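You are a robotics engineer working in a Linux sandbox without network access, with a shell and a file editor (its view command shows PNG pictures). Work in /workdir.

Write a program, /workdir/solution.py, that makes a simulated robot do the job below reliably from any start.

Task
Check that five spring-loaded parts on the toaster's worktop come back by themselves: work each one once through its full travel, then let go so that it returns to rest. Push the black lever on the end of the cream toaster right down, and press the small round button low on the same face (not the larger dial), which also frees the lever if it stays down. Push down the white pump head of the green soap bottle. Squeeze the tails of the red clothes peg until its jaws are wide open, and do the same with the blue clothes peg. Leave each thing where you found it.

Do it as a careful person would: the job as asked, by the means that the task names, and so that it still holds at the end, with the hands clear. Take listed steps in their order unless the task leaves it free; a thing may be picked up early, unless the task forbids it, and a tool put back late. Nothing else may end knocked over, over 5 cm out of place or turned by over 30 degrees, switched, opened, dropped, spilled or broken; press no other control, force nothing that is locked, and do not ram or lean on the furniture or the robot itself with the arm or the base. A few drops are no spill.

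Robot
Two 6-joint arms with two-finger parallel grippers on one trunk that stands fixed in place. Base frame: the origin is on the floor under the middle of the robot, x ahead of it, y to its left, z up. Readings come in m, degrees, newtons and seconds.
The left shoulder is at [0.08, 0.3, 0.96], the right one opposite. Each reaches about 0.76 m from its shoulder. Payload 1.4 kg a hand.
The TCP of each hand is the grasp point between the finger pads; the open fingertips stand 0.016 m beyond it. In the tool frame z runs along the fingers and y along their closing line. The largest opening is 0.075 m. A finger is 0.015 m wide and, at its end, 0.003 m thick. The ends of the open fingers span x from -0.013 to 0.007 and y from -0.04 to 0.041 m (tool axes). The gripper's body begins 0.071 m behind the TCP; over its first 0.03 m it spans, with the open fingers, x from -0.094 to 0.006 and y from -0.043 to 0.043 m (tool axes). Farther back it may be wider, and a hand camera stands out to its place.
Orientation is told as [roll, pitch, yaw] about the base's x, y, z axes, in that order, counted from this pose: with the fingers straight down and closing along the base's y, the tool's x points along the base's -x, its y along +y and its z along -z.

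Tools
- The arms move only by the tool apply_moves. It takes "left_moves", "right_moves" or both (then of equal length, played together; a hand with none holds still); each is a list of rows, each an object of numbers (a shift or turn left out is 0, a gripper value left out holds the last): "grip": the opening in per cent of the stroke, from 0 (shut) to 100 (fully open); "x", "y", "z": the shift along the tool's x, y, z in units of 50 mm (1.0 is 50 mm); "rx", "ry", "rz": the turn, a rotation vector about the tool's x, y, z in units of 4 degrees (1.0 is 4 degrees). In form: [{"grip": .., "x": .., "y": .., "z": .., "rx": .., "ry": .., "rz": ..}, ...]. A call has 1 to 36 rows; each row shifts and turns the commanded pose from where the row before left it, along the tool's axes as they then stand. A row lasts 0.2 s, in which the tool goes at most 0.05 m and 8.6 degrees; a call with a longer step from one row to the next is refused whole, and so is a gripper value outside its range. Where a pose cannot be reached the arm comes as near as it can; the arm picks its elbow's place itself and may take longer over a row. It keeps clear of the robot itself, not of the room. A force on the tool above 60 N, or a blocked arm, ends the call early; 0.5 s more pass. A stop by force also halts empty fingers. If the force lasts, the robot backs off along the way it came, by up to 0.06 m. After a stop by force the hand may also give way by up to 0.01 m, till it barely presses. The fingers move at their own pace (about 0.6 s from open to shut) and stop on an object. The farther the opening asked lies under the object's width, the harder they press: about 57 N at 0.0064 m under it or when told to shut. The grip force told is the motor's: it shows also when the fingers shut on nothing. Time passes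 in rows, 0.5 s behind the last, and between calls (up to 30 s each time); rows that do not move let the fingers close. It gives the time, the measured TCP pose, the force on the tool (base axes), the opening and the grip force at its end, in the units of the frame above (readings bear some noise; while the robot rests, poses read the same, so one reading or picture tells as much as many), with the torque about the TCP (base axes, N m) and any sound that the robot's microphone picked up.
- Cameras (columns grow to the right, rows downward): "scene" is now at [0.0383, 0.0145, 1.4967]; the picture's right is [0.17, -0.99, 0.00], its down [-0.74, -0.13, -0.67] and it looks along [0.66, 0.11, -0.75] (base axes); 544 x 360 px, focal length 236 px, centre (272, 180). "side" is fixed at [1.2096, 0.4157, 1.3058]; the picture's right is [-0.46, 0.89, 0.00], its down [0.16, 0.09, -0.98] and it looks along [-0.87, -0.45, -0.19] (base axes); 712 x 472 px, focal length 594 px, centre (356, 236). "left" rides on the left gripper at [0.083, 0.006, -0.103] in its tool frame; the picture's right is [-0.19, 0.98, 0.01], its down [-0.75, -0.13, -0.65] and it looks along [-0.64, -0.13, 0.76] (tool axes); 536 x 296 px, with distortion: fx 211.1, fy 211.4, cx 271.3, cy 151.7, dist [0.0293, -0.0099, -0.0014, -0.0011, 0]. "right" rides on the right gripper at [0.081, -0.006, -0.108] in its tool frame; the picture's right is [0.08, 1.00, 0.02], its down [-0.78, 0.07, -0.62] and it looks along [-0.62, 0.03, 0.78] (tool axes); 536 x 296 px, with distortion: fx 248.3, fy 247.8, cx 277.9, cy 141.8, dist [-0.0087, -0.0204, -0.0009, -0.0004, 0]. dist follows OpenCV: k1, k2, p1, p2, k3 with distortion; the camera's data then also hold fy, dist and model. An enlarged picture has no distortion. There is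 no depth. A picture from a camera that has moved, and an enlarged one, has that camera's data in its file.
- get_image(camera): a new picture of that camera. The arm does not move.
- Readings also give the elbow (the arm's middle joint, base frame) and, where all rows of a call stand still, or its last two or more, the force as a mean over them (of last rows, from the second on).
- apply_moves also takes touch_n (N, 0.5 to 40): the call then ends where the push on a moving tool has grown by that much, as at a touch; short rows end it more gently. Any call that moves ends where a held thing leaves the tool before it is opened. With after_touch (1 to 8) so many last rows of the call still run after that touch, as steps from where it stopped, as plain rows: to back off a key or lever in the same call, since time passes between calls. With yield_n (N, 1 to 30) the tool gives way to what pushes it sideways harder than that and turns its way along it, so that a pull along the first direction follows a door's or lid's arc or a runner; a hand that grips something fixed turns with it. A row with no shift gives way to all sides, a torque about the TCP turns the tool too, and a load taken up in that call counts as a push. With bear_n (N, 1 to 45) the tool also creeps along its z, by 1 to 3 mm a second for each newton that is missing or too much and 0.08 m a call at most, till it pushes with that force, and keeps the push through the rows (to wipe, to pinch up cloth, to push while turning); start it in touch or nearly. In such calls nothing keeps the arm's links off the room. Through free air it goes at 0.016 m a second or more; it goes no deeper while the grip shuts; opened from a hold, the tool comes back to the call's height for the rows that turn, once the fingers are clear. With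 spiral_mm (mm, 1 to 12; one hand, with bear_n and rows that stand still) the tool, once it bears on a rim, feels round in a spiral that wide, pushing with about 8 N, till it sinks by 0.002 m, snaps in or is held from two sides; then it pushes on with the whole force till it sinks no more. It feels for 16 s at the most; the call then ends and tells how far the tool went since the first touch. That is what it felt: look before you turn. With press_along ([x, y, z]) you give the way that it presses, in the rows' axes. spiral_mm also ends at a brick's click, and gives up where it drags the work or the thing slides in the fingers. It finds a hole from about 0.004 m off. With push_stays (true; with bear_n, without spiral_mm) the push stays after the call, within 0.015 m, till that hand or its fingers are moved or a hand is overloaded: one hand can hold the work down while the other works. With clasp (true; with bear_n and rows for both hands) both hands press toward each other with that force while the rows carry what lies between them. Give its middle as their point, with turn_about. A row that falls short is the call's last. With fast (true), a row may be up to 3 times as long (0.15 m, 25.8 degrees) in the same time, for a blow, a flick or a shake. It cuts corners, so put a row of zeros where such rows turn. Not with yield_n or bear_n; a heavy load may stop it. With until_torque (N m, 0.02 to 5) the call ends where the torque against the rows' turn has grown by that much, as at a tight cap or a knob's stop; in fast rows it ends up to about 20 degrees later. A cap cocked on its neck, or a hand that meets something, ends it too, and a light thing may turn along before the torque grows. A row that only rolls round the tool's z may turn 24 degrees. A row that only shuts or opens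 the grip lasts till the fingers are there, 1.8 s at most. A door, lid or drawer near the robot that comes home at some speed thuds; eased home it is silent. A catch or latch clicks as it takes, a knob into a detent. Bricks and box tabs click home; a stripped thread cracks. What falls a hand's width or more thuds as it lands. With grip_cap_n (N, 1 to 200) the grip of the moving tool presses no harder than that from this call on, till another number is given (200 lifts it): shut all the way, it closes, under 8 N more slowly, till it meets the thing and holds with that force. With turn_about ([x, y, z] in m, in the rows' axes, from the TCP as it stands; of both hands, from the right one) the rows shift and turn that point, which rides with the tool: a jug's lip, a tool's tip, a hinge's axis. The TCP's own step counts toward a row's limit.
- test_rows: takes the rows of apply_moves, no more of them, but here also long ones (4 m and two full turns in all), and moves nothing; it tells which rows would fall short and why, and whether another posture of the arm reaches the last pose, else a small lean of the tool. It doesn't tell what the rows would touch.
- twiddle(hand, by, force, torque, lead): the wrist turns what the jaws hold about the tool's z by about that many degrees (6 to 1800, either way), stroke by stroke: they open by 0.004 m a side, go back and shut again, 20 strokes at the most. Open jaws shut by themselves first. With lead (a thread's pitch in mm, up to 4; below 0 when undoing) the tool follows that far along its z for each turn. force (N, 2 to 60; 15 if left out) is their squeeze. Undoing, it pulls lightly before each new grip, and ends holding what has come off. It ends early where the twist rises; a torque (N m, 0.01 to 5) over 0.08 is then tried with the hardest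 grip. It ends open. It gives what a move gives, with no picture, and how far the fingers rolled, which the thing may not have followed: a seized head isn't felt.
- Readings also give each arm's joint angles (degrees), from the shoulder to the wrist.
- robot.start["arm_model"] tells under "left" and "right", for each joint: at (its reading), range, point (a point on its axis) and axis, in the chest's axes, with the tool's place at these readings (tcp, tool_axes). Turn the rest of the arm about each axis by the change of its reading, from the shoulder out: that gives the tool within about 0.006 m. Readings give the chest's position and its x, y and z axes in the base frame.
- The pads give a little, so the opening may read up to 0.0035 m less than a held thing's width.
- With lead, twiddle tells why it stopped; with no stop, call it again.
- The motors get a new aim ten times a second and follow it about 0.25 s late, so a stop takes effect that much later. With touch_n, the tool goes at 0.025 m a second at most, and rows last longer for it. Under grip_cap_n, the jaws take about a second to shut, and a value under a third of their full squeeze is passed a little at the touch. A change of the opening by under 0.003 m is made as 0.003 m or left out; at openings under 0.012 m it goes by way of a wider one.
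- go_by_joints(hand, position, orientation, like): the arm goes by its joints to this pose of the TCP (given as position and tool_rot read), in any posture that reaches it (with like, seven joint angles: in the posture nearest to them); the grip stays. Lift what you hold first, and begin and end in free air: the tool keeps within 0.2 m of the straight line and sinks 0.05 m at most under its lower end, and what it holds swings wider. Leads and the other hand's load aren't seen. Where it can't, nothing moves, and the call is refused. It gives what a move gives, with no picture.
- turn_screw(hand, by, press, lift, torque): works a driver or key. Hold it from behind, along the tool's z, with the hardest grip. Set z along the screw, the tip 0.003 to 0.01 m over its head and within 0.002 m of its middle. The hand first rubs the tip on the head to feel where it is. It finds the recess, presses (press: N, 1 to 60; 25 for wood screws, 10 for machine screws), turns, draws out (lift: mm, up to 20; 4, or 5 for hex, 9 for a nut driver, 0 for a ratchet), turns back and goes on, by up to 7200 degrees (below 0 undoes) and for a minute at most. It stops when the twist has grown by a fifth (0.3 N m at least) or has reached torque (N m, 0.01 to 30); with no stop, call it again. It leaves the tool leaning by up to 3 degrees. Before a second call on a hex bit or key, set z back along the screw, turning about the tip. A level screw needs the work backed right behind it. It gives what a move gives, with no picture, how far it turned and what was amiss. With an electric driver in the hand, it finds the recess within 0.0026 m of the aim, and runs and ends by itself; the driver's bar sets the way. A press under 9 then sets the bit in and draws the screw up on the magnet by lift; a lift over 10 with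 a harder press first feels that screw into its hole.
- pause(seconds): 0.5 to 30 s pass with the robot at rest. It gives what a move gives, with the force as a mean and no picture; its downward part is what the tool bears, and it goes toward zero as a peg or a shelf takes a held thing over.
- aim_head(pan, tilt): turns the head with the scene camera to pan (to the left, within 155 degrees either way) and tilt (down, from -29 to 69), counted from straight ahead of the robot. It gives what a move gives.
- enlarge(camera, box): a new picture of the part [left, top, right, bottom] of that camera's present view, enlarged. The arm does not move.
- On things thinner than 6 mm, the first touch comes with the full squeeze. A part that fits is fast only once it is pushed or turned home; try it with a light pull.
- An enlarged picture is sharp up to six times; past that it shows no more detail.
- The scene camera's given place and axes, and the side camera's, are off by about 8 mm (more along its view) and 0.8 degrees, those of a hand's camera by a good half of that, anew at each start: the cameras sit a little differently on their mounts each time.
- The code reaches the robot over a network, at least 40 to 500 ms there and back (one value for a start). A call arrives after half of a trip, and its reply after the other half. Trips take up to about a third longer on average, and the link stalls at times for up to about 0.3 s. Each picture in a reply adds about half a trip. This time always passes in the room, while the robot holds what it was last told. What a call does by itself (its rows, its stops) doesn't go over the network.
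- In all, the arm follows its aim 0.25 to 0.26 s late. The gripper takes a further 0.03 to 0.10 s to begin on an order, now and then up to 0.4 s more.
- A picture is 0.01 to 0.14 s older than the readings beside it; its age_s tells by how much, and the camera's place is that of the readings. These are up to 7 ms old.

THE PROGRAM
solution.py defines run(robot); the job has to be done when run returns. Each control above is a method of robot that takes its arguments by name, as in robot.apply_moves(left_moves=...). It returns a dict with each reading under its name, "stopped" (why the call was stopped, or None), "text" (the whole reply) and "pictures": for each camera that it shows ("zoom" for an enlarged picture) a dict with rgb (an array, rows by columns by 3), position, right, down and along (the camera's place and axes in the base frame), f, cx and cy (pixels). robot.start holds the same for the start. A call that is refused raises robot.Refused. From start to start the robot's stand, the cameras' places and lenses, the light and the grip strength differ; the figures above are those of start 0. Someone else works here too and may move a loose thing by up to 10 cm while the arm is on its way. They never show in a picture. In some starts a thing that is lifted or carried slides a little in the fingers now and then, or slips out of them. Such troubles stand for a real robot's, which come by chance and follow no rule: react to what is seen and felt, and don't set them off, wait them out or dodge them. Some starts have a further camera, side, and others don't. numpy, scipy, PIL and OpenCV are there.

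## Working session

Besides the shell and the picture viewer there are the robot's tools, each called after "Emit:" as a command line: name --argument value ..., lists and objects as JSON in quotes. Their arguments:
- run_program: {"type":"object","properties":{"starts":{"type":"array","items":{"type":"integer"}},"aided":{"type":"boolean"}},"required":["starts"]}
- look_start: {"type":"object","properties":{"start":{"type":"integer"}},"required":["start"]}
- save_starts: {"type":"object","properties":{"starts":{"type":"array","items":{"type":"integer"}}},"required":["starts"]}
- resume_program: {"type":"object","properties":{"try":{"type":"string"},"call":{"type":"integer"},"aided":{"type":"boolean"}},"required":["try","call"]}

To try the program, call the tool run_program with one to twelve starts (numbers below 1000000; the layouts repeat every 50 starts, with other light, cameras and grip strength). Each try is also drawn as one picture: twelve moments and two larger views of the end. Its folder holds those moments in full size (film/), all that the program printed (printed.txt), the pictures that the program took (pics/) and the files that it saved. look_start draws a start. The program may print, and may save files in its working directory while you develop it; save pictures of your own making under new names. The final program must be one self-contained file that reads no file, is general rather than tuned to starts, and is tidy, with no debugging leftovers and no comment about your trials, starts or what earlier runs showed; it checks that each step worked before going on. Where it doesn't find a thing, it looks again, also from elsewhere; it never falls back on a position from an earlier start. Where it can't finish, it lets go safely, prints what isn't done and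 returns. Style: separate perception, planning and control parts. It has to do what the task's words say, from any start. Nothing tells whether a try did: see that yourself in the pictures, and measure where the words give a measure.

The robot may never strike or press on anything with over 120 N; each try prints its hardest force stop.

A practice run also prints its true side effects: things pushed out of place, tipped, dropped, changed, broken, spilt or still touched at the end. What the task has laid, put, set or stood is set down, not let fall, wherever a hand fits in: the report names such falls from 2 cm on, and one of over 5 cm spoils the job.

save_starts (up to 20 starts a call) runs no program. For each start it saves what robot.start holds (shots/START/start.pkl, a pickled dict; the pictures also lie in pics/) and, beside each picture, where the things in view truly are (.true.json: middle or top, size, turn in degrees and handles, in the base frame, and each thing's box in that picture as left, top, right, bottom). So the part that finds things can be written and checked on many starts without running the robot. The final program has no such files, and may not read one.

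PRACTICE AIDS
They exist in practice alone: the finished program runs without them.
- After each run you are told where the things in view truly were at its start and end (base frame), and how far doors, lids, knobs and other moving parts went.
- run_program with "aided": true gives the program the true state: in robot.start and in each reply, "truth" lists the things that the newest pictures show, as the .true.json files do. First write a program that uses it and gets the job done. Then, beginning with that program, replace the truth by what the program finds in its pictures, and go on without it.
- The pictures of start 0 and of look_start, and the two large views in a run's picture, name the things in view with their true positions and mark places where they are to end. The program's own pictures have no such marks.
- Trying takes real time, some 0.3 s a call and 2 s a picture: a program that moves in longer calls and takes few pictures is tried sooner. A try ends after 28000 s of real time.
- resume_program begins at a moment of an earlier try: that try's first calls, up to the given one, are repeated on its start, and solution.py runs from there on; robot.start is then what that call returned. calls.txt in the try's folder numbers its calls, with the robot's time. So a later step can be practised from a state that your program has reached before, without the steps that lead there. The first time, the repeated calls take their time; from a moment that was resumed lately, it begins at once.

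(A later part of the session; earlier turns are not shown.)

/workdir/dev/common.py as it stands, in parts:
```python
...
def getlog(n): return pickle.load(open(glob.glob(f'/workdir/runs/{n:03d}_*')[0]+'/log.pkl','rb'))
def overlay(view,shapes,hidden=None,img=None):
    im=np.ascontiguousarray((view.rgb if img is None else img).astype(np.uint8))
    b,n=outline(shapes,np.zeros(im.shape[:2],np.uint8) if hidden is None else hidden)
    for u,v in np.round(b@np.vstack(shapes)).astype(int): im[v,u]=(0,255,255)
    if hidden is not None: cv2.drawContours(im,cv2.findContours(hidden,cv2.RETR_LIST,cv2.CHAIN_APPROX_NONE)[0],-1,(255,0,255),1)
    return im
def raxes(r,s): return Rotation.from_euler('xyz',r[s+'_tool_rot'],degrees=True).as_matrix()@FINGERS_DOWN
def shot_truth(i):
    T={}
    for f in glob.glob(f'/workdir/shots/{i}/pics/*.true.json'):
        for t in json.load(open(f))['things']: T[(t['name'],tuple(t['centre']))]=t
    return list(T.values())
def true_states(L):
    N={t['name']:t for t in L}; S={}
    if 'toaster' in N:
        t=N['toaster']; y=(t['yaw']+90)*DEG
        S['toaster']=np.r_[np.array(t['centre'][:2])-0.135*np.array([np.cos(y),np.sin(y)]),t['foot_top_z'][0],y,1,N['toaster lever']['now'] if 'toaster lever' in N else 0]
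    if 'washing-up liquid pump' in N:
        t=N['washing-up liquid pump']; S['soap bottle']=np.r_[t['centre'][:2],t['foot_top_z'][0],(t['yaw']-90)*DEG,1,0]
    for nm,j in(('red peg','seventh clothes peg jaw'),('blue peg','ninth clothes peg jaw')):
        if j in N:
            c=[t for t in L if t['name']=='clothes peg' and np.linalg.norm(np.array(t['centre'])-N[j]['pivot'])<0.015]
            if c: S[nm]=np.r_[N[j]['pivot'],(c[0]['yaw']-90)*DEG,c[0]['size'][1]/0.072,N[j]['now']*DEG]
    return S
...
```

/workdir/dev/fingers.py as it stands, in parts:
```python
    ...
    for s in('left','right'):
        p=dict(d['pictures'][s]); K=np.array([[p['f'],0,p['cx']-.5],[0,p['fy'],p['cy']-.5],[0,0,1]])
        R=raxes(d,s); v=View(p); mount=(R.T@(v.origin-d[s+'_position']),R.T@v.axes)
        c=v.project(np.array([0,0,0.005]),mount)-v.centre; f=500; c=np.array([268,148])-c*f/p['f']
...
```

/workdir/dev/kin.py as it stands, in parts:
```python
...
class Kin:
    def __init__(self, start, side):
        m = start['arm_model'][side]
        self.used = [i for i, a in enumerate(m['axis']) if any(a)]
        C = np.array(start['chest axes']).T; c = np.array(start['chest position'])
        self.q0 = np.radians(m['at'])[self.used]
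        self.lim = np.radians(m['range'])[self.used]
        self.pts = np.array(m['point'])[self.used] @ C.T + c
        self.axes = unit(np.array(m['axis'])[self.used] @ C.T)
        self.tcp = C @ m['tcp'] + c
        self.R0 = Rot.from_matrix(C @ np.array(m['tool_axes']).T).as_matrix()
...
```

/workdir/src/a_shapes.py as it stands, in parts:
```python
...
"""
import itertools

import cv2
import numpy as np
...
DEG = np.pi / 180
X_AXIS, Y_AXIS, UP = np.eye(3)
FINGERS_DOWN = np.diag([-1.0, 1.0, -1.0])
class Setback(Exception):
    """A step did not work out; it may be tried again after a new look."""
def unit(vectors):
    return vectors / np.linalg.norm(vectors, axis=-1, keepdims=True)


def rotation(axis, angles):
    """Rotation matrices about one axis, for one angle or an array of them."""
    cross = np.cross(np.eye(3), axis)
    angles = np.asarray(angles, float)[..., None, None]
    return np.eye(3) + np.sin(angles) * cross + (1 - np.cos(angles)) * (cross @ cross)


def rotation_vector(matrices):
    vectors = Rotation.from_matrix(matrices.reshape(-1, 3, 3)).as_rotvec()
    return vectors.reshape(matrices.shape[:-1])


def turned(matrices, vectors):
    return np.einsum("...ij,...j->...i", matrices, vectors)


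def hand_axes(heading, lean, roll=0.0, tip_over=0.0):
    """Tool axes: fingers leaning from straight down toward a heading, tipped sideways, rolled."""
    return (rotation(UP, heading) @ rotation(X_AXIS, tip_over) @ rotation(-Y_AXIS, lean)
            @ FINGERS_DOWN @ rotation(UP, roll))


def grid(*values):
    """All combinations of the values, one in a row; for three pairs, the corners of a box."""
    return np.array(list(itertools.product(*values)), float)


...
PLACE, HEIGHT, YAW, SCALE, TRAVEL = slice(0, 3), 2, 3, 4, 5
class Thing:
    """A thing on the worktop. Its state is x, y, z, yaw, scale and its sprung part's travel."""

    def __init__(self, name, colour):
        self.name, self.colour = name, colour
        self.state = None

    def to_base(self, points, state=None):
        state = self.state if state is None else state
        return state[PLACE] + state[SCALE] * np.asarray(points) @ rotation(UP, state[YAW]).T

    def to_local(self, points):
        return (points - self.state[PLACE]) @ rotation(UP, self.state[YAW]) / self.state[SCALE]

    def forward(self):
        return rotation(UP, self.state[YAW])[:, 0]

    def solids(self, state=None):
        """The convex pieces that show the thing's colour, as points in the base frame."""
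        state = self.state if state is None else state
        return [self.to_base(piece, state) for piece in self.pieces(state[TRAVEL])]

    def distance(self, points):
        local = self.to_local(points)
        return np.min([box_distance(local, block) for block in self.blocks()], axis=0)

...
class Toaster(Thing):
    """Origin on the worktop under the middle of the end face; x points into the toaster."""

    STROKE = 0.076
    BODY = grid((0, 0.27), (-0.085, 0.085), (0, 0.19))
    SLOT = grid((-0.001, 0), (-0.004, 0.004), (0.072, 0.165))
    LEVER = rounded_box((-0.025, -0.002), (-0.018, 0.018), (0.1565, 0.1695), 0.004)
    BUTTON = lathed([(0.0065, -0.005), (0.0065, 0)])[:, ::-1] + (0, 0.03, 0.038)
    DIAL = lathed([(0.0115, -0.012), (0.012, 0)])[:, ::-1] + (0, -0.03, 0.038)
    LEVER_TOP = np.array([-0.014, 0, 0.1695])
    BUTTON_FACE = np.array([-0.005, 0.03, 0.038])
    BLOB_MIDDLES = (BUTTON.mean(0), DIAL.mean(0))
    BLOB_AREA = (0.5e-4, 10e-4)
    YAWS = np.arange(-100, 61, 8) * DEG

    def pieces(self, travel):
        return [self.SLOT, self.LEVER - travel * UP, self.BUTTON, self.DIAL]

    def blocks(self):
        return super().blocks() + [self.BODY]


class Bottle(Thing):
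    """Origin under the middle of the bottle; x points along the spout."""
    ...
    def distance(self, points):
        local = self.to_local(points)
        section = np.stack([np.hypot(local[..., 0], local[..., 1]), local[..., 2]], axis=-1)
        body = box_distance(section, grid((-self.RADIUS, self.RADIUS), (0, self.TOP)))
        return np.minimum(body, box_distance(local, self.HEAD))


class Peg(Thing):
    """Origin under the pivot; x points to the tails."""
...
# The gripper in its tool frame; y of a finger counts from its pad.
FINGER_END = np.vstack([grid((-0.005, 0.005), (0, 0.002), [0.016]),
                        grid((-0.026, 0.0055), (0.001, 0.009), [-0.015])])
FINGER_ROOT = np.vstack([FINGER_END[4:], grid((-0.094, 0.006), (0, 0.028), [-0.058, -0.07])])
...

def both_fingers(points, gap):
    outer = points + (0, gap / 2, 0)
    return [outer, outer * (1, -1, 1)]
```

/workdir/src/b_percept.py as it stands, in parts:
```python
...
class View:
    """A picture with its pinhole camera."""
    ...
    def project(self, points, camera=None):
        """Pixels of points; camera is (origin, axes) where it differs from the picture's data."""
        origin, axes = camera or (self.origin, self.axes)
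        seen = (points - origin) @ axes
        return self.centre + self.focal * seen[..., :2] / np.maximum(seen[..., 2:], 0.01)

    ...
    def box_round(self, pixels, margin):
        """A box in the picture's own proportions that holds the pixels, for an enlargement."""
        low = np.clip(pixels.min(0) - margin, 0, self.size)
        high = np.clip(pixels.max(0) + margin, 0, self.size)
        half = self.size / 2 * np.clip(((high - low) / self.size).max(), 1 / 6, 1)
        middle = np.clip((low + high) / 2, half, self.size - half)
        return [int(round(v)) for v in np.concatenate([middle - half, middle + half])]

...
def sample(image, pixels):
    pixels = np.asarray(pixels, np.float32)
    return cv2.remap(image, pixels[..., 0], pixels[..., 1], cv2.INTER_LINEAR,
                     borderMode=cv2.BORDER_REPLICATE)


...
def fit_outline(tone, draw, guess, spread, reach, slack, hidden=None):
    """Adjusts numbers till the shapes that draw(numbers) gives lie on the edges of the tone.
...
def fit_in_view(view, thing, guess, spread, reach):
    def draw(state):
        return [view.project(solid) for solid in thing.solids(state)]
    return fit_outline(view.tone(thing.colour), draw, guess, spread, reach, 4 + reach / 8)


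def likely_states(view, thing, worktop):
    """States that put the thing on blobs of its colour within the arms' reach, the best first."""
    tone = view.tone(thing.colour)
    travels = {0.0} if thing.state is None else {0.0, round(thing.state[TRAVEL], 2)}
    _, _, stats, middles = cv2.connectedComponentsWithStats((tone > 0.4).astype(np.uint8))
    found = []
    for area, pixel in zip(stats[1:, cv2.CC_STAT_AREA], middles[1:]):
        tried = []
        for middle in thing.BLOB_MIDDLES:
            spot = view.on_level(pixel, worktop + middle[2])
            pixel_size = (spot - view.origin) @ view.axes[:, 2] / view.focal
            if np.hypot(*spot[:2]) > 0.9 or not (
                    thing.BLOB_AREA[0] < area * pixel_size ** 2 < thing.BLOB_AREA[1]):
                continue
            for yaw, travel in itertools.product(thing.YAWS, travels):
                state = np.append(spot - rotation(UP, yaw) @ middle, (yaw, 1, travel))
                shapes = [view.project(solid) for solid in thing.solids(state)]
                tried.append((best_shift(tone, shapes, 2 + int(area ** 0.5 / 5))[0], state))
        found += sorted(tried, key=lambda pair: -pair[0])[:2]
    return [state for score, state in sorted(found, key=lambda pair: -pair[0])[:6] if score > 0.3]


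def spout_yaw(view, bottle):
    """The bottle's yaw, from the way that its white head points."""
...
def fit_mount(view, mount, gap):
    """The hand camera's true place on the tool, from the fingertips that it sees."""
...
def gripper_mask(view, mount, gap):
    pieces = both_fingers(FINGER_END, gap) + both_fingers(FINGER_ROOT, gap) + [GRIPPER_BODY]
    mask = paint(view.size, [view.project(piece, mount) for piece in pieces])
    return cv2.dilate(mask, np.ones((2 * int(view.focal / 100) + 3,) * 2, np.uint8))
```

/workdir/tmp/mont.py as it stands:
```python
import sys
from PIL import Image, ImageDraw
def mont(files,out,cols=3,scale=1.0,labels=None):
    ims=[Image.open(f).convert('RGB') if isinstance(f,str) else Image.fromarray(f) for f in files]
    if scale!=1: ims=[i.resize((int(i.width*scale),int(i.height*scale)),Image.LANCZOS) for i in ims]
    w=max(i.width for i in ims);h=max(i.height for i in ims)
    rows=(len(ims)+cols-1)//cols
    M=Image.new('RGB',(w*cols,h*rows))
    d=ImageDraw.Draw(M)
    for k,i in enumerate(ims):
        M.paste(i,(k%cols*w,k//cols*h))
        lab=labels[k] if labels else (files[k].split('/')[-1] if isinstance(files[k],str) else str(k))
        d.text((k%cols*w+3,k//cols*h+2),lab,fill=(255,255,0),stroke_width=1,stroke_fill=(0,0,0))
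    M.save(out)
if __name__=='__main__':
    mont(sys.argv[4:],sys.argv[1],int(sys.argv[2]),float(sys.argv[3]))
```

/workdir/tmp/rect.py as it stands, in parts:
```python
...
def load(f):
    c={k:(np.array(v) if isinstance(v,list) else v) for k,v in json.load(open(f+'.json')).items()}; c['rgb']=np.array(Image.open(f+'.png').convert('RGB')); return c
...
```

```bash
cd /workdir; python3 - <<'E'
s=open('src/a_shapes.py').read()
s=s.replace('''grid((-0.005, 0.005), (0, 0.002), [0.016]),''','''grid((-0.006, 0.0055), (0.0002, 0.0028), [0.0148]),''').replace('''grid((-0.026, 0.0055), (0.001, 0.009), [-0.015])''','''grid((-0.028, 0.0058), (0.0004, 0.0072), [-0.0112])''')
s=s.replace('''import itertools
''','''import itertools
from dataclasses import dataclass
''')
s=s.replace('''

def both_fingers''','''PAD_EDGE = np.vstack([np.linspace(a, b, 20) for a, b in itertools.pairwise(
    [(0.007, 0, -0.01), (0.007, 0, 0.016), (-0.006, 0, 0.016), (-0.022, 0, -0.003)])])
FULL_GAP = 0.075

# Balls (x, y, z, radius) that cover a finger, its end first, and the rest of the gripper.
FINGER_BALLS = np.array([(0.003, 0.001, 0.012, 0.004), (-0.006, 0.001, 0.011, 0.004),
                         (0, 0.004, -0.02, 0.007), (-0.025, 0.004, -0.017, 0.006),
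                         (-0.003, 0.011, -0.042, 0.01), (-0.045, 0.008, -0.038, 0.009),
                         (-0.002, 0.02, -0.063, 0.009), (-0.045, 0.02, -0.06, 0.009),
                         (-0.07, 0.015, -0.055, 0.009), (-0.087, 0.018, -0.063, 0.009)])
BODY_BALLS = np.vstack([grid((-0.004, -0.044, -0.084), (-0.033, 0, 0.033), [-0.077], [0.012]),
                        grid([-0.044], [0], (-0.11, -0.14, -0.175), [0.034]),
                        [(-0.08, 0, -0.1, 0.02)]])


def both_fingers''')
open('src/a_shapes.py','w').write(s)
E
cat > src/c_plan.py <<'E'
# ------------------------------------------------------------------------------ planning

class ArmModel:
    """One arm's kinematics and bulk. All methods take one posture or an array of postures."""

    STRAIGHTEST_ELBOW = 26 * DEG

    def __init__(self, start, side):
        data = start["arm_model"][side]
        chest, chest_axes = np.array(start["chest position"]), np.array(start["chest axes"])
        self.used = [i for i, axis in enumerate(data["axis"]) if any(axis)]
        self.reference = np.array(data["at"])[self.used] * DEG
        self.points = chest + np.array(data["point"])[self.used] @ chest_axes
        self.hinges = unit(np.array(data["axis"])[self.used] @ chest_axes)
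        self.tcp, self.axes = read_pose(start, side)
        self.low, self.high = (np.array(data["range"])[self.used] + (2, -2)).T * DEG
        self.low[2] = self.STRAIGHTEST_ELBOW
        self.wide_view = View(start["pictures"][side])
        self.mount = ((self.wide_view.origin - self.tcp) @ self.axes,
                      self.axes.T @ self.wide_view.axes)

    def chain(self, joints):
        """The TCP, the tool's axes, and a point and the direction of each joint's axis."""
        turn, shift, points, hinges = np.eye(3), np.zeros(joints.shape[:-1] + (3,)), [], []
        for i, (point, hinge) in enumerate(zip(self.points, self.hinges)):
            points.append(turn @ point + shift)
            turn = turn @ rotation(hinge, joints[..., i] - self.reference[i])
            hinges.append(turn @ hinge)
            shift = points[-1] - turn @ point
        return turn @ self.tcp + shift, turn @ self.axes, np.stack(points, -2), np.stack(hinges, -2)

    def pose(self, joints, tool_point=np.zeros(3)):
        tcp, axes, _, _ = self.chain(joints)
        return tcp + turned(axes, tool_point), axes

    def camera(self, joints):
        origin, axes = self.pose(joints, self.mount[0])
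        return origin, axes @ self.mount[1]

    def torques(self, joints, tool_point, force):
        tcp, axes, points, hinges = self.chain(joints)
        return np.cross(hinges, tcp + axes @ tool_point - points) @ force

    def solve(self, place, axes, tool_point, seed, margin=0.0):
        """Joints that bring the tool point to a place, and whether the axes are met as well.

        At the end of the reach the axes give way before the place does.
        """
        joints = np.broadcast_to(seed, axes.shape[:-2] + (6,))
        low, high = self.low + margin, self.high - margin
        for weight in np.geomspace(0.3, 0.02, 24):
            tcp, now, points, hinges = self.chain(joints)
            point = tcp + turned(now, tool_point)
            miss, twist = place - point, rotation_vector(axes @ np.swapaxes(now, -1, -2))
            slopes = np.concatenate([np.cross(hinges, point[..., None, :] - points),
                                     weight * hinges], -1)
            error = np.concatenate([miss, weight * twist], -1)[..., None]
            for _ in range(2):
                normal = slopes @ np.swapaxes(slopes, -1, -2) + (0.05 * weight) ** 2 * np.eye(6)
                step = np.linalg.solve(normal, slopes @ error)[..., 0]
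                stuck = ((joints <= low) & (step < 0)) | ((joints >= high) & (step > 0))
                slopes = slopes * ~stuck[..., None]
            step /= np.maximum(1, np.abs(step).max(-1, keepdims=True) / 0.4)
            joints = np.clip(joints + step, low, high)
        met = (np.linalg.norm(miss, axis=-1) < 0.001) & (np.linalg.norm(twist, axis=-1) < DEG)
        return joints, met

    def balls(self, joints, gap):
        """Centres and radii of balls that cover hand and forearm; the first four: fingertips."""
        fingers = np.stack(both_fingers(FINGER_BALLS[:, :3], gap), 1).reshape(-1, 3)
        housing = self.mount[0] - 0.013 * self.mount[1][:, 2]
        stalk = np.linspace(housing, (-0.015, 0, housing[2]), 6)
        tcp, axes, points, hinges = self.chain(joints)
        hand = np.vstack([fingers, BODY_BALLS[:, :3], stalk]) @ np.swapaxes(axes, -1, -2)
        elbow, wrist, motor = points[..., 2, :], points[..., 3, :], points[..., 4, :]
        motor = motor + 0.6 * hinges[..., 4, :] * (
            (motor - wrist) * hinges[..., 4, :]).sum(-1, keepdims=True)
        links = [motor] + [wrist + share * (elbow - wrist) for share in (0, 0.25, 0.5)]
        radii = np.concatenate([np.repeat(FINGER_BALLS[:, 3], 2), BODY_BALLS[:, 3],
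                                [0.019] + [0.008] * 5, [0.04] * 4])
        return np.concatenate([tcp[..., None, :] + hand, np.stack(links, -2)], -2), radii

    def share_in_view(self, joints, points, gap):
        """How much of the points the hand camera would show beside the fingers."""
        view, (origin, axes) = self.wide_view, self.camera(joints)
        clear = 1.0 - gripper_mask(view, self.mount, gap).astype(np.float32)
        clear = cv2.blur(np.pad(clear[12:-12, 12:-12], 12), (15, 15))
        return sample(clear, view.project(points, (origin[..., None, :], axes))).mean(-1)


def read_pose(readings, side):
    turn = Rotation.from_euler("xyz", readings[side + "_tool_rot"], degrees=True).as_matrix()
    return np.array(readings[side + "_position"]), turn @ FINGERS_DOWN


class Worktop:
    """What is known of the worktop and of the things on it."""

    def __init__(self):
        self.height, self.height_spread = 0.91, 0.012
        self.toaster = Toaster("toaster", "black")
        self.bottle = Bottle("soap bottle", "green")
        self.pegs = [Peg("red peg", "red"), Peg("blue peg", "blue")]
        self.things = [self.toaster, self.bottle, *self.pegs]

    def clearance(self, model, joints, gap, target=None):
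        """The room round the arm. Near a target, the fingertips may touch it and the worktop."""
        centres, radii = model.balls(joints, gap)
        room = centres[..., 2] - self.height
        if target is not None:
            room = np.minimum(room, target.distance(centres))
            room[..., :4] = np.inf
            room[..., 4:8] += 0.012
        for thing in self.things:
            if thing is not target and thing.state is not None:
                room = np.minimum(room, thing.distance(centres))
        return (room - radii).min(-1)


@dataclass
class Contact:
    """Where a thing is to be touched, with the ways in which the hand might be held for it."""
    thing: Thing
    spot: np.ndarray        # in the thing's frame
    direction: np.ndarray   # of the last move, in the thing's frame
    stroke: float
    gap: float
    axes: np.ndarray
    tool_points: np.ndarray
    costs: np.ndarray


@dataclass
class Approach:
    """One way of making a contact. Its places follow what is known of the thing."""
    contact: Contact
    axes: np.ndarray
    tool_point: np.ndarray

    def direction(self):
        return rotation(UP, self.contact.thing.state[YAW]) @ self.contact.direction

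    def place(self, short_by=0.0):
        return self.contact.thing.to_base(self.contact.spot) - short_by * self.direction()

    def lookout(self):
        """A place well clear of the thing from which the hand camera sees it."""
        behind = self.axes @ np.array([0.6, 0, -0.8]) * (1, 1, 0)
        return self.place(0.035) + 0.02 * UP + 0.03 * behind


def pressing_contact(thing, spot, direction, stroke):
    """Ways to press with the end of the shut fingers."""
    heading, lean, roll = grid(range(-60, 41, 10), range(30, 86, 5), range(-90, 91, 15)).T * DEG
    axes = hand_axes(heading, lean, roll)
    push = (rotation(UP, thing.state[YAW]) @ direction) @ axes
    leading = np.exp(push @ PAD_EDGE.T / 0.001)
    tool_points = leading @ PAD_EDGE / leading.sum(1, keepdims=True)
    costs = 4 * (1 - push[:, 2]) ** 2 + 4 * np.minimum(push[:, 0], 0) ** 2 + push[:, 1] ** 4
    return Contact(thing, spot, direction, stroke, 0.0, axes, tool_points, costs)


def pinching_contact(peg, overlap):
    """Ways to stand the fingers beside a peg so that they cover only the ends of its tails."""
    flip, askew, lean, tip_over = grid((0, 180), range(-15, 16, 5), range(-28, 45, 4),
                                       range(-20, 21, 4)).T * DEG
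    axes = hand_axes(peg.state[YAW] + flip + askew, lean, tip_over=tip_over)
    in_peg = rotation(UP, -peg.state[YAW]) @ axes
    edge = PAD_EDGE @ np.swapaxes(in_peg, -1, -2)
    lowest = edge[..., 2].min(1)
    beside = edge[..., 2] < lowest[:, None] + peg.THICKNESS
    inmost = edge[np.arange(len(edge)), np.where(beside, edge[..., 0], np.inf).argmin(1)]
    tool_points = turned(np.swapaxes(in_peg, -1, -2), np.column_stack([inmost[:, :2], lowest]))
    costs = (askew / DEG / 10) ** 2 + (tip_over / DEG / 7) ** 2 + ((lean / DEG - 15) / 30) ** 2
    spot = (peg.TAIL - overlap / peg.state[SCALE]) * X_AXIS
    return Contact(peg, spot, -UP, 0.0, peg.TAIL_WIDTH + 0.016, axes, tool_points, costs)


def best_approach(worktop, model, seed, contact):
    """The cost, the approach and its lookout posture that suit an arm best."""
    every = Approach(contact, contact.axes, contact.tool_points)
    costs, joints, postures = contact.costs.copy(), np.tile(seed, (len(contact.costs), 1)), []
    for place, wanted in ((every.place(-contact.stroke), 0.025), (every.place(0.02), 0.025),
                          (every.lookout(), 0.04)):
        left = np.flatnonzero(np.isfinite(costs))
        if not len(left):
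            return np.inf, None, None
        joints[left], met = model.solve(np.broadcast_to(place, (len(costs), 3))[left],
                                        contact.axes[left], contact.tool_points[left],
                                        joints[left], margin=6 * DEG)
        room = worktop.clearance(model, joints[left], contact.gap, contact.thing)
        usable = (room > 0.005) & (met | (len(postures) == 2))
        costs[left] += np.where(usable, 8 * np.maximum(1 - room / wanted, 0) ** 2, np.inf)
        postures.append(joints.copy())
    marks = np.vstack([solid[::len(solid) // 8] for solid in contact.thing.solids()])
    for posture in postures[1:]:
        costs += 3 * (1 - model.share_in_view(posture, marks, contact.gap)) ** 2
    if contact.stroke:
        wrist_travel_left = model.high[3] - np.maximum(postures[0], postures[1])[:, 3]
        costs += 6 * np.maximum(1 - wrist_travel_left / (40 * DEG), 0) ** 2
    best = costs.argmin()
    return costs[best], Approach(contact, contact.axes[best], contact.tool_points[best]), joints[best]


def route(worktop, model, start, goal, gap):
    """Postures along a smooth curve from start to goal, bowed away from what is in between."""
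    share = np.linspace(0, 1, 30)[:, None]
    bows = np.zeros((1, 6))
    for count, size in ((150, 20), (80, 8)):
        jitter = np.random.default_rng(0).normal(0, size * DEG, (count, 6))
        bows = np.vstack([bows, bows + jitter])
        paths = start + share * (goal - start) + 4 * share * (1 - share) * bows[:, None]
        paths = np.clip(paths, np.min([model.low + 5 * DEG, start, goal], 0),
                        np.max([model.high - 5 * DEG, start, goal], 0))
        room = worktop.clearance(model, paths, gap)
        best = (100 * (np.maximum(1 - room / 0.06, 0) ** 3).mean(1) + (bows ** 2).sum(1)).argmin()
        bows = bows[[best]]
    if room[best].min() < min(0.015, room[best, 0] - 0.004, room[best, -1] - 0.004):
        raise Setback("no clear way for the arm")
    return paths[best]


E
cat > src/d_control.py <<'E'
# ------------------------------------------------------------------------------- control

class Arm:
    """Drives one arm. Postures passed in and out are true ones: readings plus the seen offsets."""

    STIFFNESS = np.array([80.0, 80, 80, 10, 10, 10])
    USUAL_LAG = np.array([0.3, 0.7, 0.7, 0.6, 0.4, 0.3]) * DEG

    def __init__(self, robot, side):
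        self.robot, self.side = robot, side
        self.model = ArmModel(robot.start, side)
        self.offsets = np.zeros(6)
        self.lags = np.array([-self.USUAL_LAG, self.USUAL_LAG])
        self.mount_checked = False
        self.sounds = []
        self._read(robot.start)
        self.aim = self.motors
        outward = np.sign(self.model.tcp[1])
        self.rest, _ = self.model.solve(self.model.points[1] + (0.27, 0.04 * outward, 0.12),
                                        hand_axes(8 * DEG * outward, 35 * DEG), np.zeros(3), self.aim)

    @property
    def joints(self):
        return self.motors + self.offsets

    def place(self, tool_point):
        return self.model.pose(self.joints, tool_point)[0]

    def _read(self, reply):
        self.motors = np.array(reply[self.side + "_joint angles"])[self.model.used] * DEG
        self.gap = reply[self.side + "_finger_gap"]
        if reply.get("heard"):
            self.sounds.append(str(reply["heard"]))

    def _play(self, rows, **options):
        for first in range(0, len(rows), 36):
            reply = self.robot.apply_moves(**{self.side + "_moves": rows[first:first + 36]}, **options)
            self._read(reply)
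            if reply["stopped"] or "out of reach" in reply["text"]:
                self.aim = self.motors
                raise Setback(f"the {self.side} arm stopped: {reply['stopped'] or 'out of reach'}")

    def _drive(self, postures, pace):
        """Leads the motors' aim through the postures, by about pace metres in a row."""
        aims = np.vstack([self.aim, np.clip(postures - self.offsets, self.model.low, self.model.high)])
        aims = np.vstack([np.linspace(a, b, 5)[:-1] for a, b in itertools.pairwise(aims)] + [aims[-1]])
        shifts, turns = self._steps(aims)
        lengths = np.maximum(np.linalg.norm(shifts, axis=1), 0.33 * np.linalg.norm(turns, axis=1))
        along = np.append(0, np.cumsum(lengths + 1e-9))
        time = np.linspace(0, 1, int(np.ceil(along[-1] / pace)) + 1)
        eased = along[-1] * time ** 2 * (3 - 2 * time)
        aims = np.column_stack([np.interp(eased, along, angles) for angles in aims.T])
        shifts, turns = self._steps(aims)
        rows = [dict(zip(("x", "y", "z", "rx", "ry", "rz"), map(float, row)))
                for row in np.hstack([shifts / 0.05, turns / (4 * DEG)])]
        self.aim = aims[-1]
        self._play(rows + [{}])

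    def _steps(self, postures):
        places, axes = self.model.pose(postures)
        back = np.swapaxes(axes[:-1], -1, -2)
        return turned(back, np.diff(places, axis=0)), rotation_vector(back @ axes[1:])

    def _lag(self, way):
        """How far friction keeps the joints behind their aim when they are to go that way."""
        return self.lags.mean(0) + np.ptp(self.lags, axis=0) / 2 * np.clip(way / (0.3 * DEG), -1, 1)

    def follow(self, postures, pace):
        """Moves through free air, and notes how far the joints lag."""
        before, way = self.motors, postures[-1] - postures[-2]
        self._drive(postures[1:] + self._lag(way), pace)
        lag, moved = self.aim - self.motors, self.motors - before
        if np.abs(lag).max() > 4 * DEG:
            raise Setback(f"the {self.side} arm is held back")
        telling = np.flatnonzero((moved * np.sign(way) > 0.5 * DEG) & (np.abs(lag) < 2 * DEG))
        rising = (way[telling] > 0).astype(int)
        self.lags[rising, telling] += 0.3 * (lag[telling] - self.lags[rising, telling])

    def posture_at(self, place, approach):
        return self.model.solve(place, approach.axes, approach.tool_point, self.joints,
                                margin=np.abs(self.offsets) + DEG)[0]

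    def go(self, place, approach, pace=0.006):
        """A short free move of the approach's tool point."""
        self.follow(np.linspace(self.joints, self.posture_at(place, approach), 4), pace)

    def bear(self, place, approach, force=0.0):
        """Aims so that, held at the place, the tool point pushes along the approach with a force."""
        posture = self.posture_at(place, approach)
        torques = self.model.torques(posture, approach.tool_point, force * approach.direction())
        self._drive(posture + self._lag(posture - self.joints) + torques / self.STIFFNESS, 0.005)

    def grip(self, gap, rows=1):
        gaps = np.linspace(self.gap, gap, rows + 1)[1:]
        self._play([{"grip": float(np.clip(100 * g / FULL_GAP, 0, 100))} for g in gaps] + [{}])

    def depth(self, approach):
        """How far the tool point is past the approach's place."""
        return (self.place(approach.tool_point) - approach.place()) @ approach.direction()

    def touch(self, approach, lead):
        """Goes on along the approach till the tool stays behind its aim by lead."""
        wanted = self.depth(approach)
        while self.depth(approach) < 0.012:
            before = self.depth(approach)
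            wanted += 0.004
            self.bear(approach.place(-wanted), approach)
            if wanted - self.depth(approach) > lead and self.depth(approach) - before < 0.0015:
                return
        raise Setback(f"the fingers missed the {approach.contact.thing.name}")

    def press(self, approach, most, beyond):
        """Pushes harder and harder till the part stays at its end under beyond newtons more.

        Eases off again, and gives how far the part went in and how far it stayed in.
        """
        start, direction = self.place(approach.tool_point), approach.direction()
        force, depth, last_gain = 1.0, 0.0, (0.0, 0.0)
        while force < most and depth < approach.contact.stroke + 0.02:
            self.bear(start + depth * direction, approach, force)
            before, depth = depth, (self.place(approach.tool_point) - start) @ direction
            if depth - last_gain[1] > 0.001 + 0.0003 * (force - last_gain[0]):
                last_gain = (force, depth)
            elif depth > 0.9 * approach.contact.stroke and force >= last_gain[0] + beyond:
                break
            force += 1.5 if depth - before < 0.006 else 0
        deepest = depth
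        for force in np.linspace(force, 0, int(force / 2.5) + 2)[1:]:
            self.bear(start + depth * direction, approach, force)
            depth = (self.place(approach.tool_point) - start) @ direction
        return deepest, depth


class Eyes:
    """Takes the pictures and keeps the worktop's state up to date."""

    HEAD_AIMS = ((0, 47), (14, 43), (-14, 52))
    OFFSET_SPREAD = np.array([0.7, 1, 1, 2.5, 2.5, 2.5]) * DEG

    def __init__(self, robot, worktop):
        self.robot, self.worktop = robot, worktop
        self.head_aim = self.wide_view = None
        self.from_head = {}

    def _enlarge(self, camera, wide_view, pixels, margin):
        reply = self.robot.enlarge(camera=camera, box=wide_view.box_round(pixels, margin))
        return View(reply["pictures"]["zoom"])

    def _head_view(self, points, margin):
        return self._enlarge("scene", self.wide_view, self.wide_view.project(points), margin)

    def _aim_head(self, aim):
        if aim != self.head_aim:
            self.robot.aim_head(pan=aim[0], tilt=aim[1])
            self.wide_view = View(self.robot.get_image(camera="scene")["pictures"]["scene"])
            self.head_aim = aim

    def _spread(self, thing):
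        return {Toaster: [0.02, 0.02, self.worktop.height_spread, 10 * DEG, 0.003, 0.002],
                Bottle: [0.02, 0.02, 0, 0, 0.02, 0],
                Peg: [0.02, 0.02, 0, 15 * DEG, 0.08, 0]}[type(thing)]

    def _confirm(self, thing, guess):
        """Fits the thing in a close picture by the head camera; tells whether it is there."""
        points = np.vstack(thing.solids(guess))
        view = self._head_view(np.vstack([points, points + 0.04 * UP]), 8)
        state, met = fit_in_view(view, thing, guess, self._spread(thing), 30)
        if met < 0.6 or abs(state[SCALE] - 1) > 0.2:
            return False
        thing.state = state
        if isinstance(thing, Bottle):
            state[YAW] = spout_yaw(view, thing)
        self.from_head[thing] = state.copy()
        return True

    def survey(self, things):
        """Finds things with the head camera; gives those that it could not find."""
        missing = list(things)
        for aim in self.HEAD_AIMS:
            self._aim_head(aim)
            area = grid((0.3, 0.75), (-0.28, 0.28), self.worktop.height + np.array([0, 0.1]))
            view = self._head_view(area @ rotation(UP, aim[0] * DEG).T, 0)
            for thing in list(missing):
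                fits = [fit_in_view(view, thing, guess, self._spread(thing), 12)
                        for guess in likely_states(view, thing, self.worktop.height)]
                fits = sorted((fit for fit in fits if fit[1] > 0.5), key=lambda fit: -fit[1])
                if any(self._confirm(thing, state) for state, _ in fits[:2]):
                    missing.remove(thing)
            if not missing:
                break
        return missing

    def check_mount(self, arm):
        model = arm.model
        tips = model.wide_view.project(np.vstack(both_fingers(FINGER_END, arm.gap)), model.mount)
        mount, met = fit_mount(self._enlarge(arm.side, model.wide_view, tips, 30), model.mount, arm.gap)
        if met > 0.8:
            model.mount, arm.mount_checked = mount, True

    def look(self, arm, thing, rough=False, travels=None):
        """Fits the thing in the hand camera's picture: corrects its state and the arm's offsets.

        With travels, it also finds how far the sprung part is in, starting from each of them.
        """
        model, wide = arm.model, arm.model.wide_view
        margin = 60 if rough else 22
        pixels = wide.project(np.vstack(thing.solids()), model.camera(arm.joints))
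        view = self._enlarge(arm.side, wide, pixels, margin)
        tone, hidden = view.tone(thing.colour), gripper_mask(view, model.mount, arm.gap)

        def draw(numbers):
            camera = model.camera(arm.motors + numbers[6:])
            return [view.project(solid, camera) for solid in thing.solids(numbers[:6])]
        spread = np.concatenate([[0.01, 0.01, 0.007, 1.5 * DEG, 0, 0], self.OFFSET_SPREAD])
        spread *= 1.0 if rough else 0.35
        spread[TRAVEL] = 0.1 * thing.STROKE if travels else 0
        fits = []
        for travel in travels or [thing.state[TRAVEL]]:
            guess = np.concatenate([thing.state[:TRAVEL], [travel], arm.offsets])
            fits.append(fit_outline(tone, draw, guess, spread, int(margin * view.focal / wide.focal),
                                    18 if rough else 10, hidden))
        numbers, met = max(fits, key=lambda fit: fit[1])
        if met < 0.55:
            raise Setback(f"the {thing.name} is not where it was seen")
        thing.state, arm.offsets = numbers[:6], numbers[6:]
        self.worktop.height = thing.state[HEIGHT]


E
cat > src/e_job.py <<'E'
# ------------------------------------------------------------------------------- the job

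class Job:
    ATTEMPTS = 3

    def __init__(self, robot):
        self.robot = robot
        self.worktop = Worktop()
        self.eyes = Eyes(robot, self.worktop)
        self.arms = [Arm(robot, "left"), Arm(robot, "right")]
        self.arm = self.approach = None

    def carry_out(self):
        """Does the steps in their order; gives the names of those that were not done."""
        red, blue = self.worktop.pegs
        steps = {"toaster lever": self.push_lever, "toaster button": self.press_button,
                 "soap pump": self.push_pump, "red peg": lambda: self.squeeze(red),
                 "blue peg": lambda: self.squeeze(blue)}
        self.get_ready()
        return [name for name, step in steps.items() if not self.attempt(name, step)]

    def attempt(self, name, step):
        for _ in range(self.ATTEMPTS):
            try:
                print(f"{name}: {step()}")
                return True
            except Setback as setback:
                print(f"{name}: {setback}")
            finally:
                self.withdraw()
        return False

    def get_ready(self):
        for arm in self.arms:
            self.eyes.check_mount(arm)
            place, axes = arm.model.pose(arm.joints)
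            raised, _ = arm.model.solve(place + 0.09 * UP, axes, np.zeros(3), arm.joints)
            arm.follow(np.array([arm.joints, raised, arm.rest]), 0.025)

    def travel(self, arm, goal):
        arm.follow(route(self.worktop, arm.model, arm.joints, goal, arm.gap), 0.028)

    def withdraw(self):
        arm, approach = self.arm, self.approach
        if arm is not None:
            if arm.depth(approach) > -0.018:
                arm.go(approach.place(0.02), approach)
            arm.go(approach.lookout(), approach, 0.012)
            self.travel(arm, arm.rest)
        self.arm = self.approach = None

    def find(self, thing):
        if thing in self.eyes.survey(self.worktop.things):
            raise Setback(f"the {thing.name} was not found")

    def close_in(self, contact):
        """Brings the better arm's fingers to just short of the contact, guided by its camera."""
        plans = [(*best_approach(self.worktop, arm.model, arm.rest, contact), arm) for arm in self.arms]
        cost, approach, lookout, arm = min(plans, key=lambda plan: plan[0])
        if not np.isfinite(cost):
            raise Setback(f"no hand gets at the {contact.thing.name}")
        self.arm, self.approach = arm, approach
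        arm.grip(contact.gap)
        self.travel(arm, lookout)
        self.eyes.look(arm, contact.thing, rough=True)
        arm.go(approach.place(0.022), approach)
        self.eyes.look(arm, contact.thing)
        arm.go(approach.place(0.015), approach)
        return arm, approach

    def push_lever(self):
        toaster = self.worktop.toaster
        self.find(toaster)
        arm, approach = self.close_in(pressing_contact(toaster, toaster.LEVER_TOP, -UP, toaster.STROKE))
        arm.touch(approach, 0.01)
        self.eyes.look(arm, toaster)
        return arm.press(approach, 35, 4)

    def press_button(self):
        toaster = self.worktop.toaster
        self.find(toaster)
        arm, approach = self.close_in(pressing_contact(toaster, toaster.BUTTON_FACE, X_AXIS, 0.002))
        arm.touch(approach, 0.004)
        self.eyes.look(arm, toaster, travels=(0, toaster.STROKE))
        return arm.press(approach, 10, 4)

    def push_pump(self):
        bottle = self.worktop.bottle
        self.find(bottle)
        arm, approach = self.close_in(pressing_contact(bottle, bottle.HEAD_TOP, -UP, bottle.STROKE))
        arm.touch(approach, 0.01)
        self.eyes.look(arm, bottle)
        return arm.press(approach, 35, 4)

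    def squeeze(self, peg):
        self.find(peg)
        arm, approach = self.close_in(pinching_contact(peg, 0.01))
        arm.touch(approach, 0.008)
        self.eyes.look(arm, peg)
        arm.grip(0, rows=6)
        try:
            self.eyes.look(arm, peg, travels=(peg.STROKE / 2, peg.STROKE))
        finally:
            gap = arm.gap
            arm.grip(approach.contact.gap, rows=6)
        angle, peg.state[TRAVEL] = peg.state[TRAVEL], 0
        return angle / DEG, gap


def run(robot):
    not_done = Job(robot).carry_out()
    print("Not done: " + ", ".join(not_done) if not_done else "All five parts came back.")
E
sed -i 's/    travels = {0.0} if thing.state is None else .*//; s/itertools.product(thing.YAWS, travels)/itertools.product(thing.YAWS, thing.RESTS)/' src/b_percept.py
python3 - <<'E'
s=open('/workdir/src/a_shapes.py').read()
s=s.replace('''travel."""

    def __init__''','''travel."""

    RESTS = (0.0,)

    def __init__''').replace('''    STROKE = 0.076
''','''    STROKE = 0.076
    RESTS = (0.0, STROKE)
''')
open('/workdir/src/a_shapes.py','w').write(s)
s=open('/workdir/src/b_percept.py').read()
s=s.replace('''    tone = view.tone(thing.colour)

''','''    tone = view.tone(thing.colour)
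''')
open('/workdir/src/b_percept.py','w').write(s)
E
cat > dev/plantest.py <<'E'
exec(open('/workdir/dev/common.py').read())
import time
class R0: pass
def hlr(R):
    z=R[:,2]; h=np.arctan2(z[1],z[0]); l=np.arccos(-z[2]); r=rotation_vector(hand_axes(h,l).T@R)[2]; return np.round(np.array([h,l,r])/DEG).astype(int)
PG=grid((0, 180), range(-15, 16, 5), range(-28, 45, 4),range(-20, 21, 4)).astype(int)
def setup(i):
    r=R0(); r.start=pickle.load(open(f'shots/{i}/start.pkl','rb')); J=Job(r); L=shot_truth(i); S=true_states(L)
    for t in J.worktop.things: t.state=S.get(t.name)
    J.worktop.height=S['toaster'][2]; return J,L
if __name__=='__main__':
  for i in map(int,sys.argv[2:]):
    J,L=setup(i); W=J.worktop; T=W.toaster; B=W.bottle
    C={'l':pressing_contact(T,T.LEVER_TOP,-UP,T.STROKE),'b':pressing_contact(T,T.BUTTON_FACE,X_AXIS,.002),'p':pressing_contact(B,B.HEAD_TOP,-UP,B.STROKE),'r':pinching_contact(W.pegs[0],.01),'u':pinching_contact(W.pegs[1],.01)}
    for k,c in C.items():
        if k not in sys.argv[1]: continue
        T.state[5]=0.076*(k=='b'); t0=time.time()
        P=[(*best_approach(W,a.model,a.rest,c),a) for a in J.arms]; cost,ap,q,a=min(P,key=lambda p:p[0])
        if not np.isfinite(cost): print(i,k,'NONE'); continue
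        qe,_=a.model.solve(ap.place(-c.stroke),ap.axes,ap.tool_point,q)
        path=route(W,a.model,a.rest,q,c.gap)
        d=hlr(ap.axes) if k in 'lbp' else PG[np.abs(c.axes-ap.axes).sum((1,2)).argmin()]
        print(i,k,a.side[0],f'{cost:.1f}',d,np.round(qe/DEG).astype(int),'room',[int(1e3*x) for x in(W.clearance(a.model,qe,c.gap,c.thing),W.clearance(a.model,q,c.gap),W.clearance(a.model,path,c.gap).min())],f'{time.time()-t0:.1f}s')
E
python3 dev/plantest.py lbpru 0 1 10 13
```

```text
0 l r 1.3 [-10  55 -90] [ 26  36  72  23 119 -67] room [21, 36, 36] 0.8s
0 b l 0.4 [-40  65 -90] [31 72 28 15 82 86] room [19, 38, 38] 0.7s
0 p l 1.2 [-30  55  75] [ 14  38  53  35  77 -84] room [22, 54, 54] 0.8s
0 r l 3.4 [ 0  0 44  8] [ 31  58  38  43  69 -35] room [17, 44, 44] 1.0s
0 u r 1.9 [ 0  0 40  4] [ 28  56  38  74 128  76] room [29, 44, 44] 1.1s
1 l r 1.5 [-10  60 -75] [ 27  38  71  17 122 -54] room [24, 38, 38] 0.8s
1 b l 0.3 [-40  70 -90] [30 67 43  0 80 86] room [22, 34, 34] 0.7s
1 p l 1.3 [-20  50 -90] [10 34 58 38 82 83] room [19, 52, 52] 0.8s
1 r r 11.3 [180 -15  40 -20] [ 29  58  39  44  67 -56] room [27, 37, 37] 1.0s
1 u r 0.3 [ 0  0 16  4] [ 21  47  49  76 105  79] room [28, 40, 40] 1.1s
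10 l l 1.0 [-30  50 -90] [28 27 81 22 89 89] room [21, 44, 44] 0.9s
10 b l 0.3 [-30  70 -75] [ 25  31 105 -26  85  73] room [21, 37, 37] 0.8s
10 p l 1.0 [-20  45 -90] [ 1 13 83 41 77 76] room [19, 53, 53] 0.9s
10 r l 12.8 [ 0 10 44 12] [ 25  48  54  49 127  31] room [10, 18, 18] 1.0s
10 u r 0.3 [ 0  0 32  0] [ 49  54  37  72 118  57] room [30, 45, 45] 1.3s
13 l r 1.3 [-10  55 -90] [ 31  22  92  19 123 -63] room [21, 37, 37] 0.9s
13 b l 0.2 [-30  70 -90] [ 38  46  82 -18  97  93] room [21, 36, 36] 0.8s
13 p l 0.8 [-30  50  60] [ 26  26  67  38  87 -63] room [22, 55, 55] 1.0s
13 r NONE
13 u r 0.1 [ 0  0 20  0] [24 24 87 50 98 22] room [27, 43, 43] 1.2s
```

```bash
cd /workdir; cat > dev/harness.py <<'E'

# ==== development harness
import pickle, traceback, time as _time
np.set_printoptions(precision=4,suppress=True,linewidth=200)
EV=[]
def ev(*a): EV.append(f'{len(REC.log)-1:3d} '+' '.join(str(x) for x in a))
class Rec:
    def __init__(s,robot):
        s.r=robot; s.start=robot.start; s.Refused=robot.Refused; s.log=[('start',{},robot.start)]; s.truth={}; s.last=robot.start; s.note(robot.start)
    def note(s,r):
        for t in r.get('truth',[]):
            k=t['name']
            if k=='clothes peg':
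                J=[j for j in r['truth'] if 'peg jaw' in j['name']] or [j for j in s.truth.values() if 'peg jaw' in j['name']]
                J=[j for j in J if np.linalg.norm(np.array(j['pivot'])-t['centre'])<.02]
                k=J[0]['name']+'b' if J else 'x'
            s.truth[k]=t
    def __getattr__(s,n):
        def f(**k):
            r=getattr(s.r,n)(**k); s.log.append((n,k,r)); s.note(r)
            if 'left_position' in r: s.last=r
            if r.get('heard') or r['stopped']: ev('HEARD/STOP',r.get('heard'),r['stopped'])
            return r
        return f
def true_states(L):
    N={t['name']:t for t in L}; S={}
    if 'toaster' in N:
        t=N['toaster']; y=(t['yaw']+90)*DEG
        S['toaster']=np.r_[np.array(t['centre'][:2])-0.135*np.array([np.cos(y),np.sin(y)]),t['foot_top_z'][0],y,1,N['toaster lever']['now'] if 'toaster lever' in N else 0]
    if 'washing-up liquid pump' in N:
        t=N['washing-up liquid pump']; S['soap bottle']=np.r_[t['centre'][:2],t['foot_top_z'][0],(t['yaw']-90)*DEG,1,0]
    for nm,j in(('red peg','seventh clothes peg jaw'),('blue peg','ninth clothes peg jaw')):
        if j in N:
            c=[t for t in L if t['name']=='clothes peg' and np.linalg.norm(np.array(t['centre'])-N[j]['pivot'])<0.015]
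            if c: S[nm]=np.r_[N[j]['pivot'],(c[0]['yaw']-90)*DEG,c[0]['size'][1]/0.072,N[j]['now']*DEG]
    return S
def vs(thing):
    t=true_states(list(REC.truth.values())).get(thing.name)
    if t is None or thing.state is None: return thing.state
    d=thing.state-t; d[3]=(d[3]+np.pi)%(2*np.pi)-np.pi
    return 'err',(d*[1e3,1e3,1e3,1/DEG,100,1e3]).round(1).tolist()
def nows():
    return [REC.truth.get(k,{}).get('now') for k in('toaster lever','toaster cancel button','washing-up liquid pump head','seventh clothes peg jaw','ninth clothes peg jaw')]
FITS={}; DRIVES=[]
_fit=fit_outline
def fit_outline(tone,draw,guess,spread,reach,slack,hidden=None):
    r=_fit(tone,draw,guess,spread,reach,slack,hidden)
    FITS.setdefault(len(REC.log)-1,[]).append((r[1],draw(r[0]),None if hidden is None else np.packbits(hidden),guess,r[0])); return r
def wrap(cls,name,after):
    f=getattr(cls,name)
    def g(s,*a,**k):
        r=None
        try:
            r=f(s,*a,**k); return r
        finally: after(s,r,*a,**k)
    setattr(cls,name,g)
def mets(): return [round(float(f[0]),2) for f in FITS.get(len(REC.log)-1,[])][-6:]
def rel(arm,ap): return ((arm.place(ap.tool_point)-ap.place())@rotation(UP,ap.contact.thing.state[YAW])*1e3).round(1).tolist()
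wrap(Eyes,'_confirm',lambda s,r,t,g:ev('head',t.name,mets(),vs(t)))
wrap(Eyes,'check_mount',lambda s,r,a:ev('mount',a.side,mets(),a.model.mount[0]))
def _look(s,r,a,t,*x,**k):
    LOOKS.append((len(REC.log)-1,a.side,t.name,a.motors.copy(),a.offsets.copy(),a.gap,a.model.mount,t.state.copy(),true_states(list(REC.truth.values())).get(t.name)))
    ev('look',t.name,mets(),vs(t),'off',(a.offsets/DEG).round(1).tolist(),'rel',JOB.approach and rel(a,JOB.approach),'trav',round(t.state[5],4))
LOOKS=[]
wrap(Eyes,'look',_look)
wrap(Arm,'go',lambda s,r,p,ap,*x,**k:ev('go',s.side,'miss',((s.place(ap.tool_point)-p)*1e3).round(1).tolist(),'rel',rel(s,ap)))
wrap(Arm,'bear',lambda s,r,p,ap,f=0,*x,**k:ev('bear',round(float(f),1),'rel',rel(s,ap),'F',REC.last[s.side+'_ft_force'],nows()))
wrap(Arm,'grip',lambda s,r,*x,**k:ev('grip',s.side,s.gap,REC.last[s.side+'_finger_force'],'rel',JOB.approach and rel(s,JOB.approach),nows()))
wrap(Arm,'_drive',lambda s,r,p,pace,*x,**k:DRIVES.append((len(REC.log)-1,s.side,pace,s.aim.copy(),s.motors.copy(),s.lags.copy())))
_ba=best_approach
def best_approach(w,m,seed,c,*a,**k):
    r=_ba(w,m,seed,c,*a,**k)
    if r[1] is not None:
        R=r[1].axes; z=R[:,2]; h=np.arctan2(z[1],z[0]); l=np.arccos(np.clip(-z[2],-1,1)); ro=rotation_vector(hand_axes(h,l).T@R)[2]
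        ev('plan',c.thing.name,round(r[0],1),np.round(np.array([h,l,ro])/DEG).astype(int).tolist(),'tipover',round(np.arcsin(R[2,1])/DEG),'askew',round(np.arcsin(R[:,1]@c.thing.forward())/DEG))
    return r
_ji=Job.__init__
def _init(s,robot):
    global JOB
    JOB=s; _ji(s,robot)
Job.__init__=_init
_run=run; _print=print
def print(*a): ev('PRINT',*a)
def run(robot):
    global REC
    REC=Rec(robot)
    try: _run(REC)
    except Exception: ev(traceback.format_exc())
    finally:
        ev('END t',REC.last['time_s'],'cpu',round(_time.process_time()))
        pickle.dump(REC.log,open('log.pkl','wb')); pickle.dump((FITS,DRIVES,LOOKS),open('fits.pkl','wb')); open('events.txt','w').write('\n'.join(EV)+'\n')
E
cat > dev/build.sh <<'E'
#!/bin/sh
cd /workdir; cat src/*.py > solution.py; [ "$1" = final ] || cat dev/harness.py >> solution.py; python3 -c "import solution"
E
chmod +x dev/build.sh; dev/build.sh
cat > dev/ov.py <<'E'
exec(open('/workdir/dev/common.py').read())
cols,scale=int(sys.argv[1]),float(sys.argv[2]); ims=[];labs=[]
for a in sys.argv[3:]:
    n,idx=a.split(':'); log=getlog(int(n)); F=pickle.load(open(glob.glob(f'runs/{int(n):03d}_*')[0]+'/fits.pkl','rb'))[0]
    for i in map(int,idx.split(',')):
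        v=View(list(log[i][2]['pictures'].values())[0]); im=v.rgb.astype(np.uint8); met=0
        if i in F:
            met,sh,hid,*_=max(F[i],key=lambda f:f[0]); hid=None if hid is None else np.unpackbits(hid)[:im.shape[0]*im.shape[1]].reshape(im.shape[:2])
            im=overlay(v,sh,hid)
        ims.append(im); labs.append(f'{n}:{i} {met:.2f}')
mont(ims,'tmp/a.png',cols,scale,labs)
E
```

```text
(no output)
```

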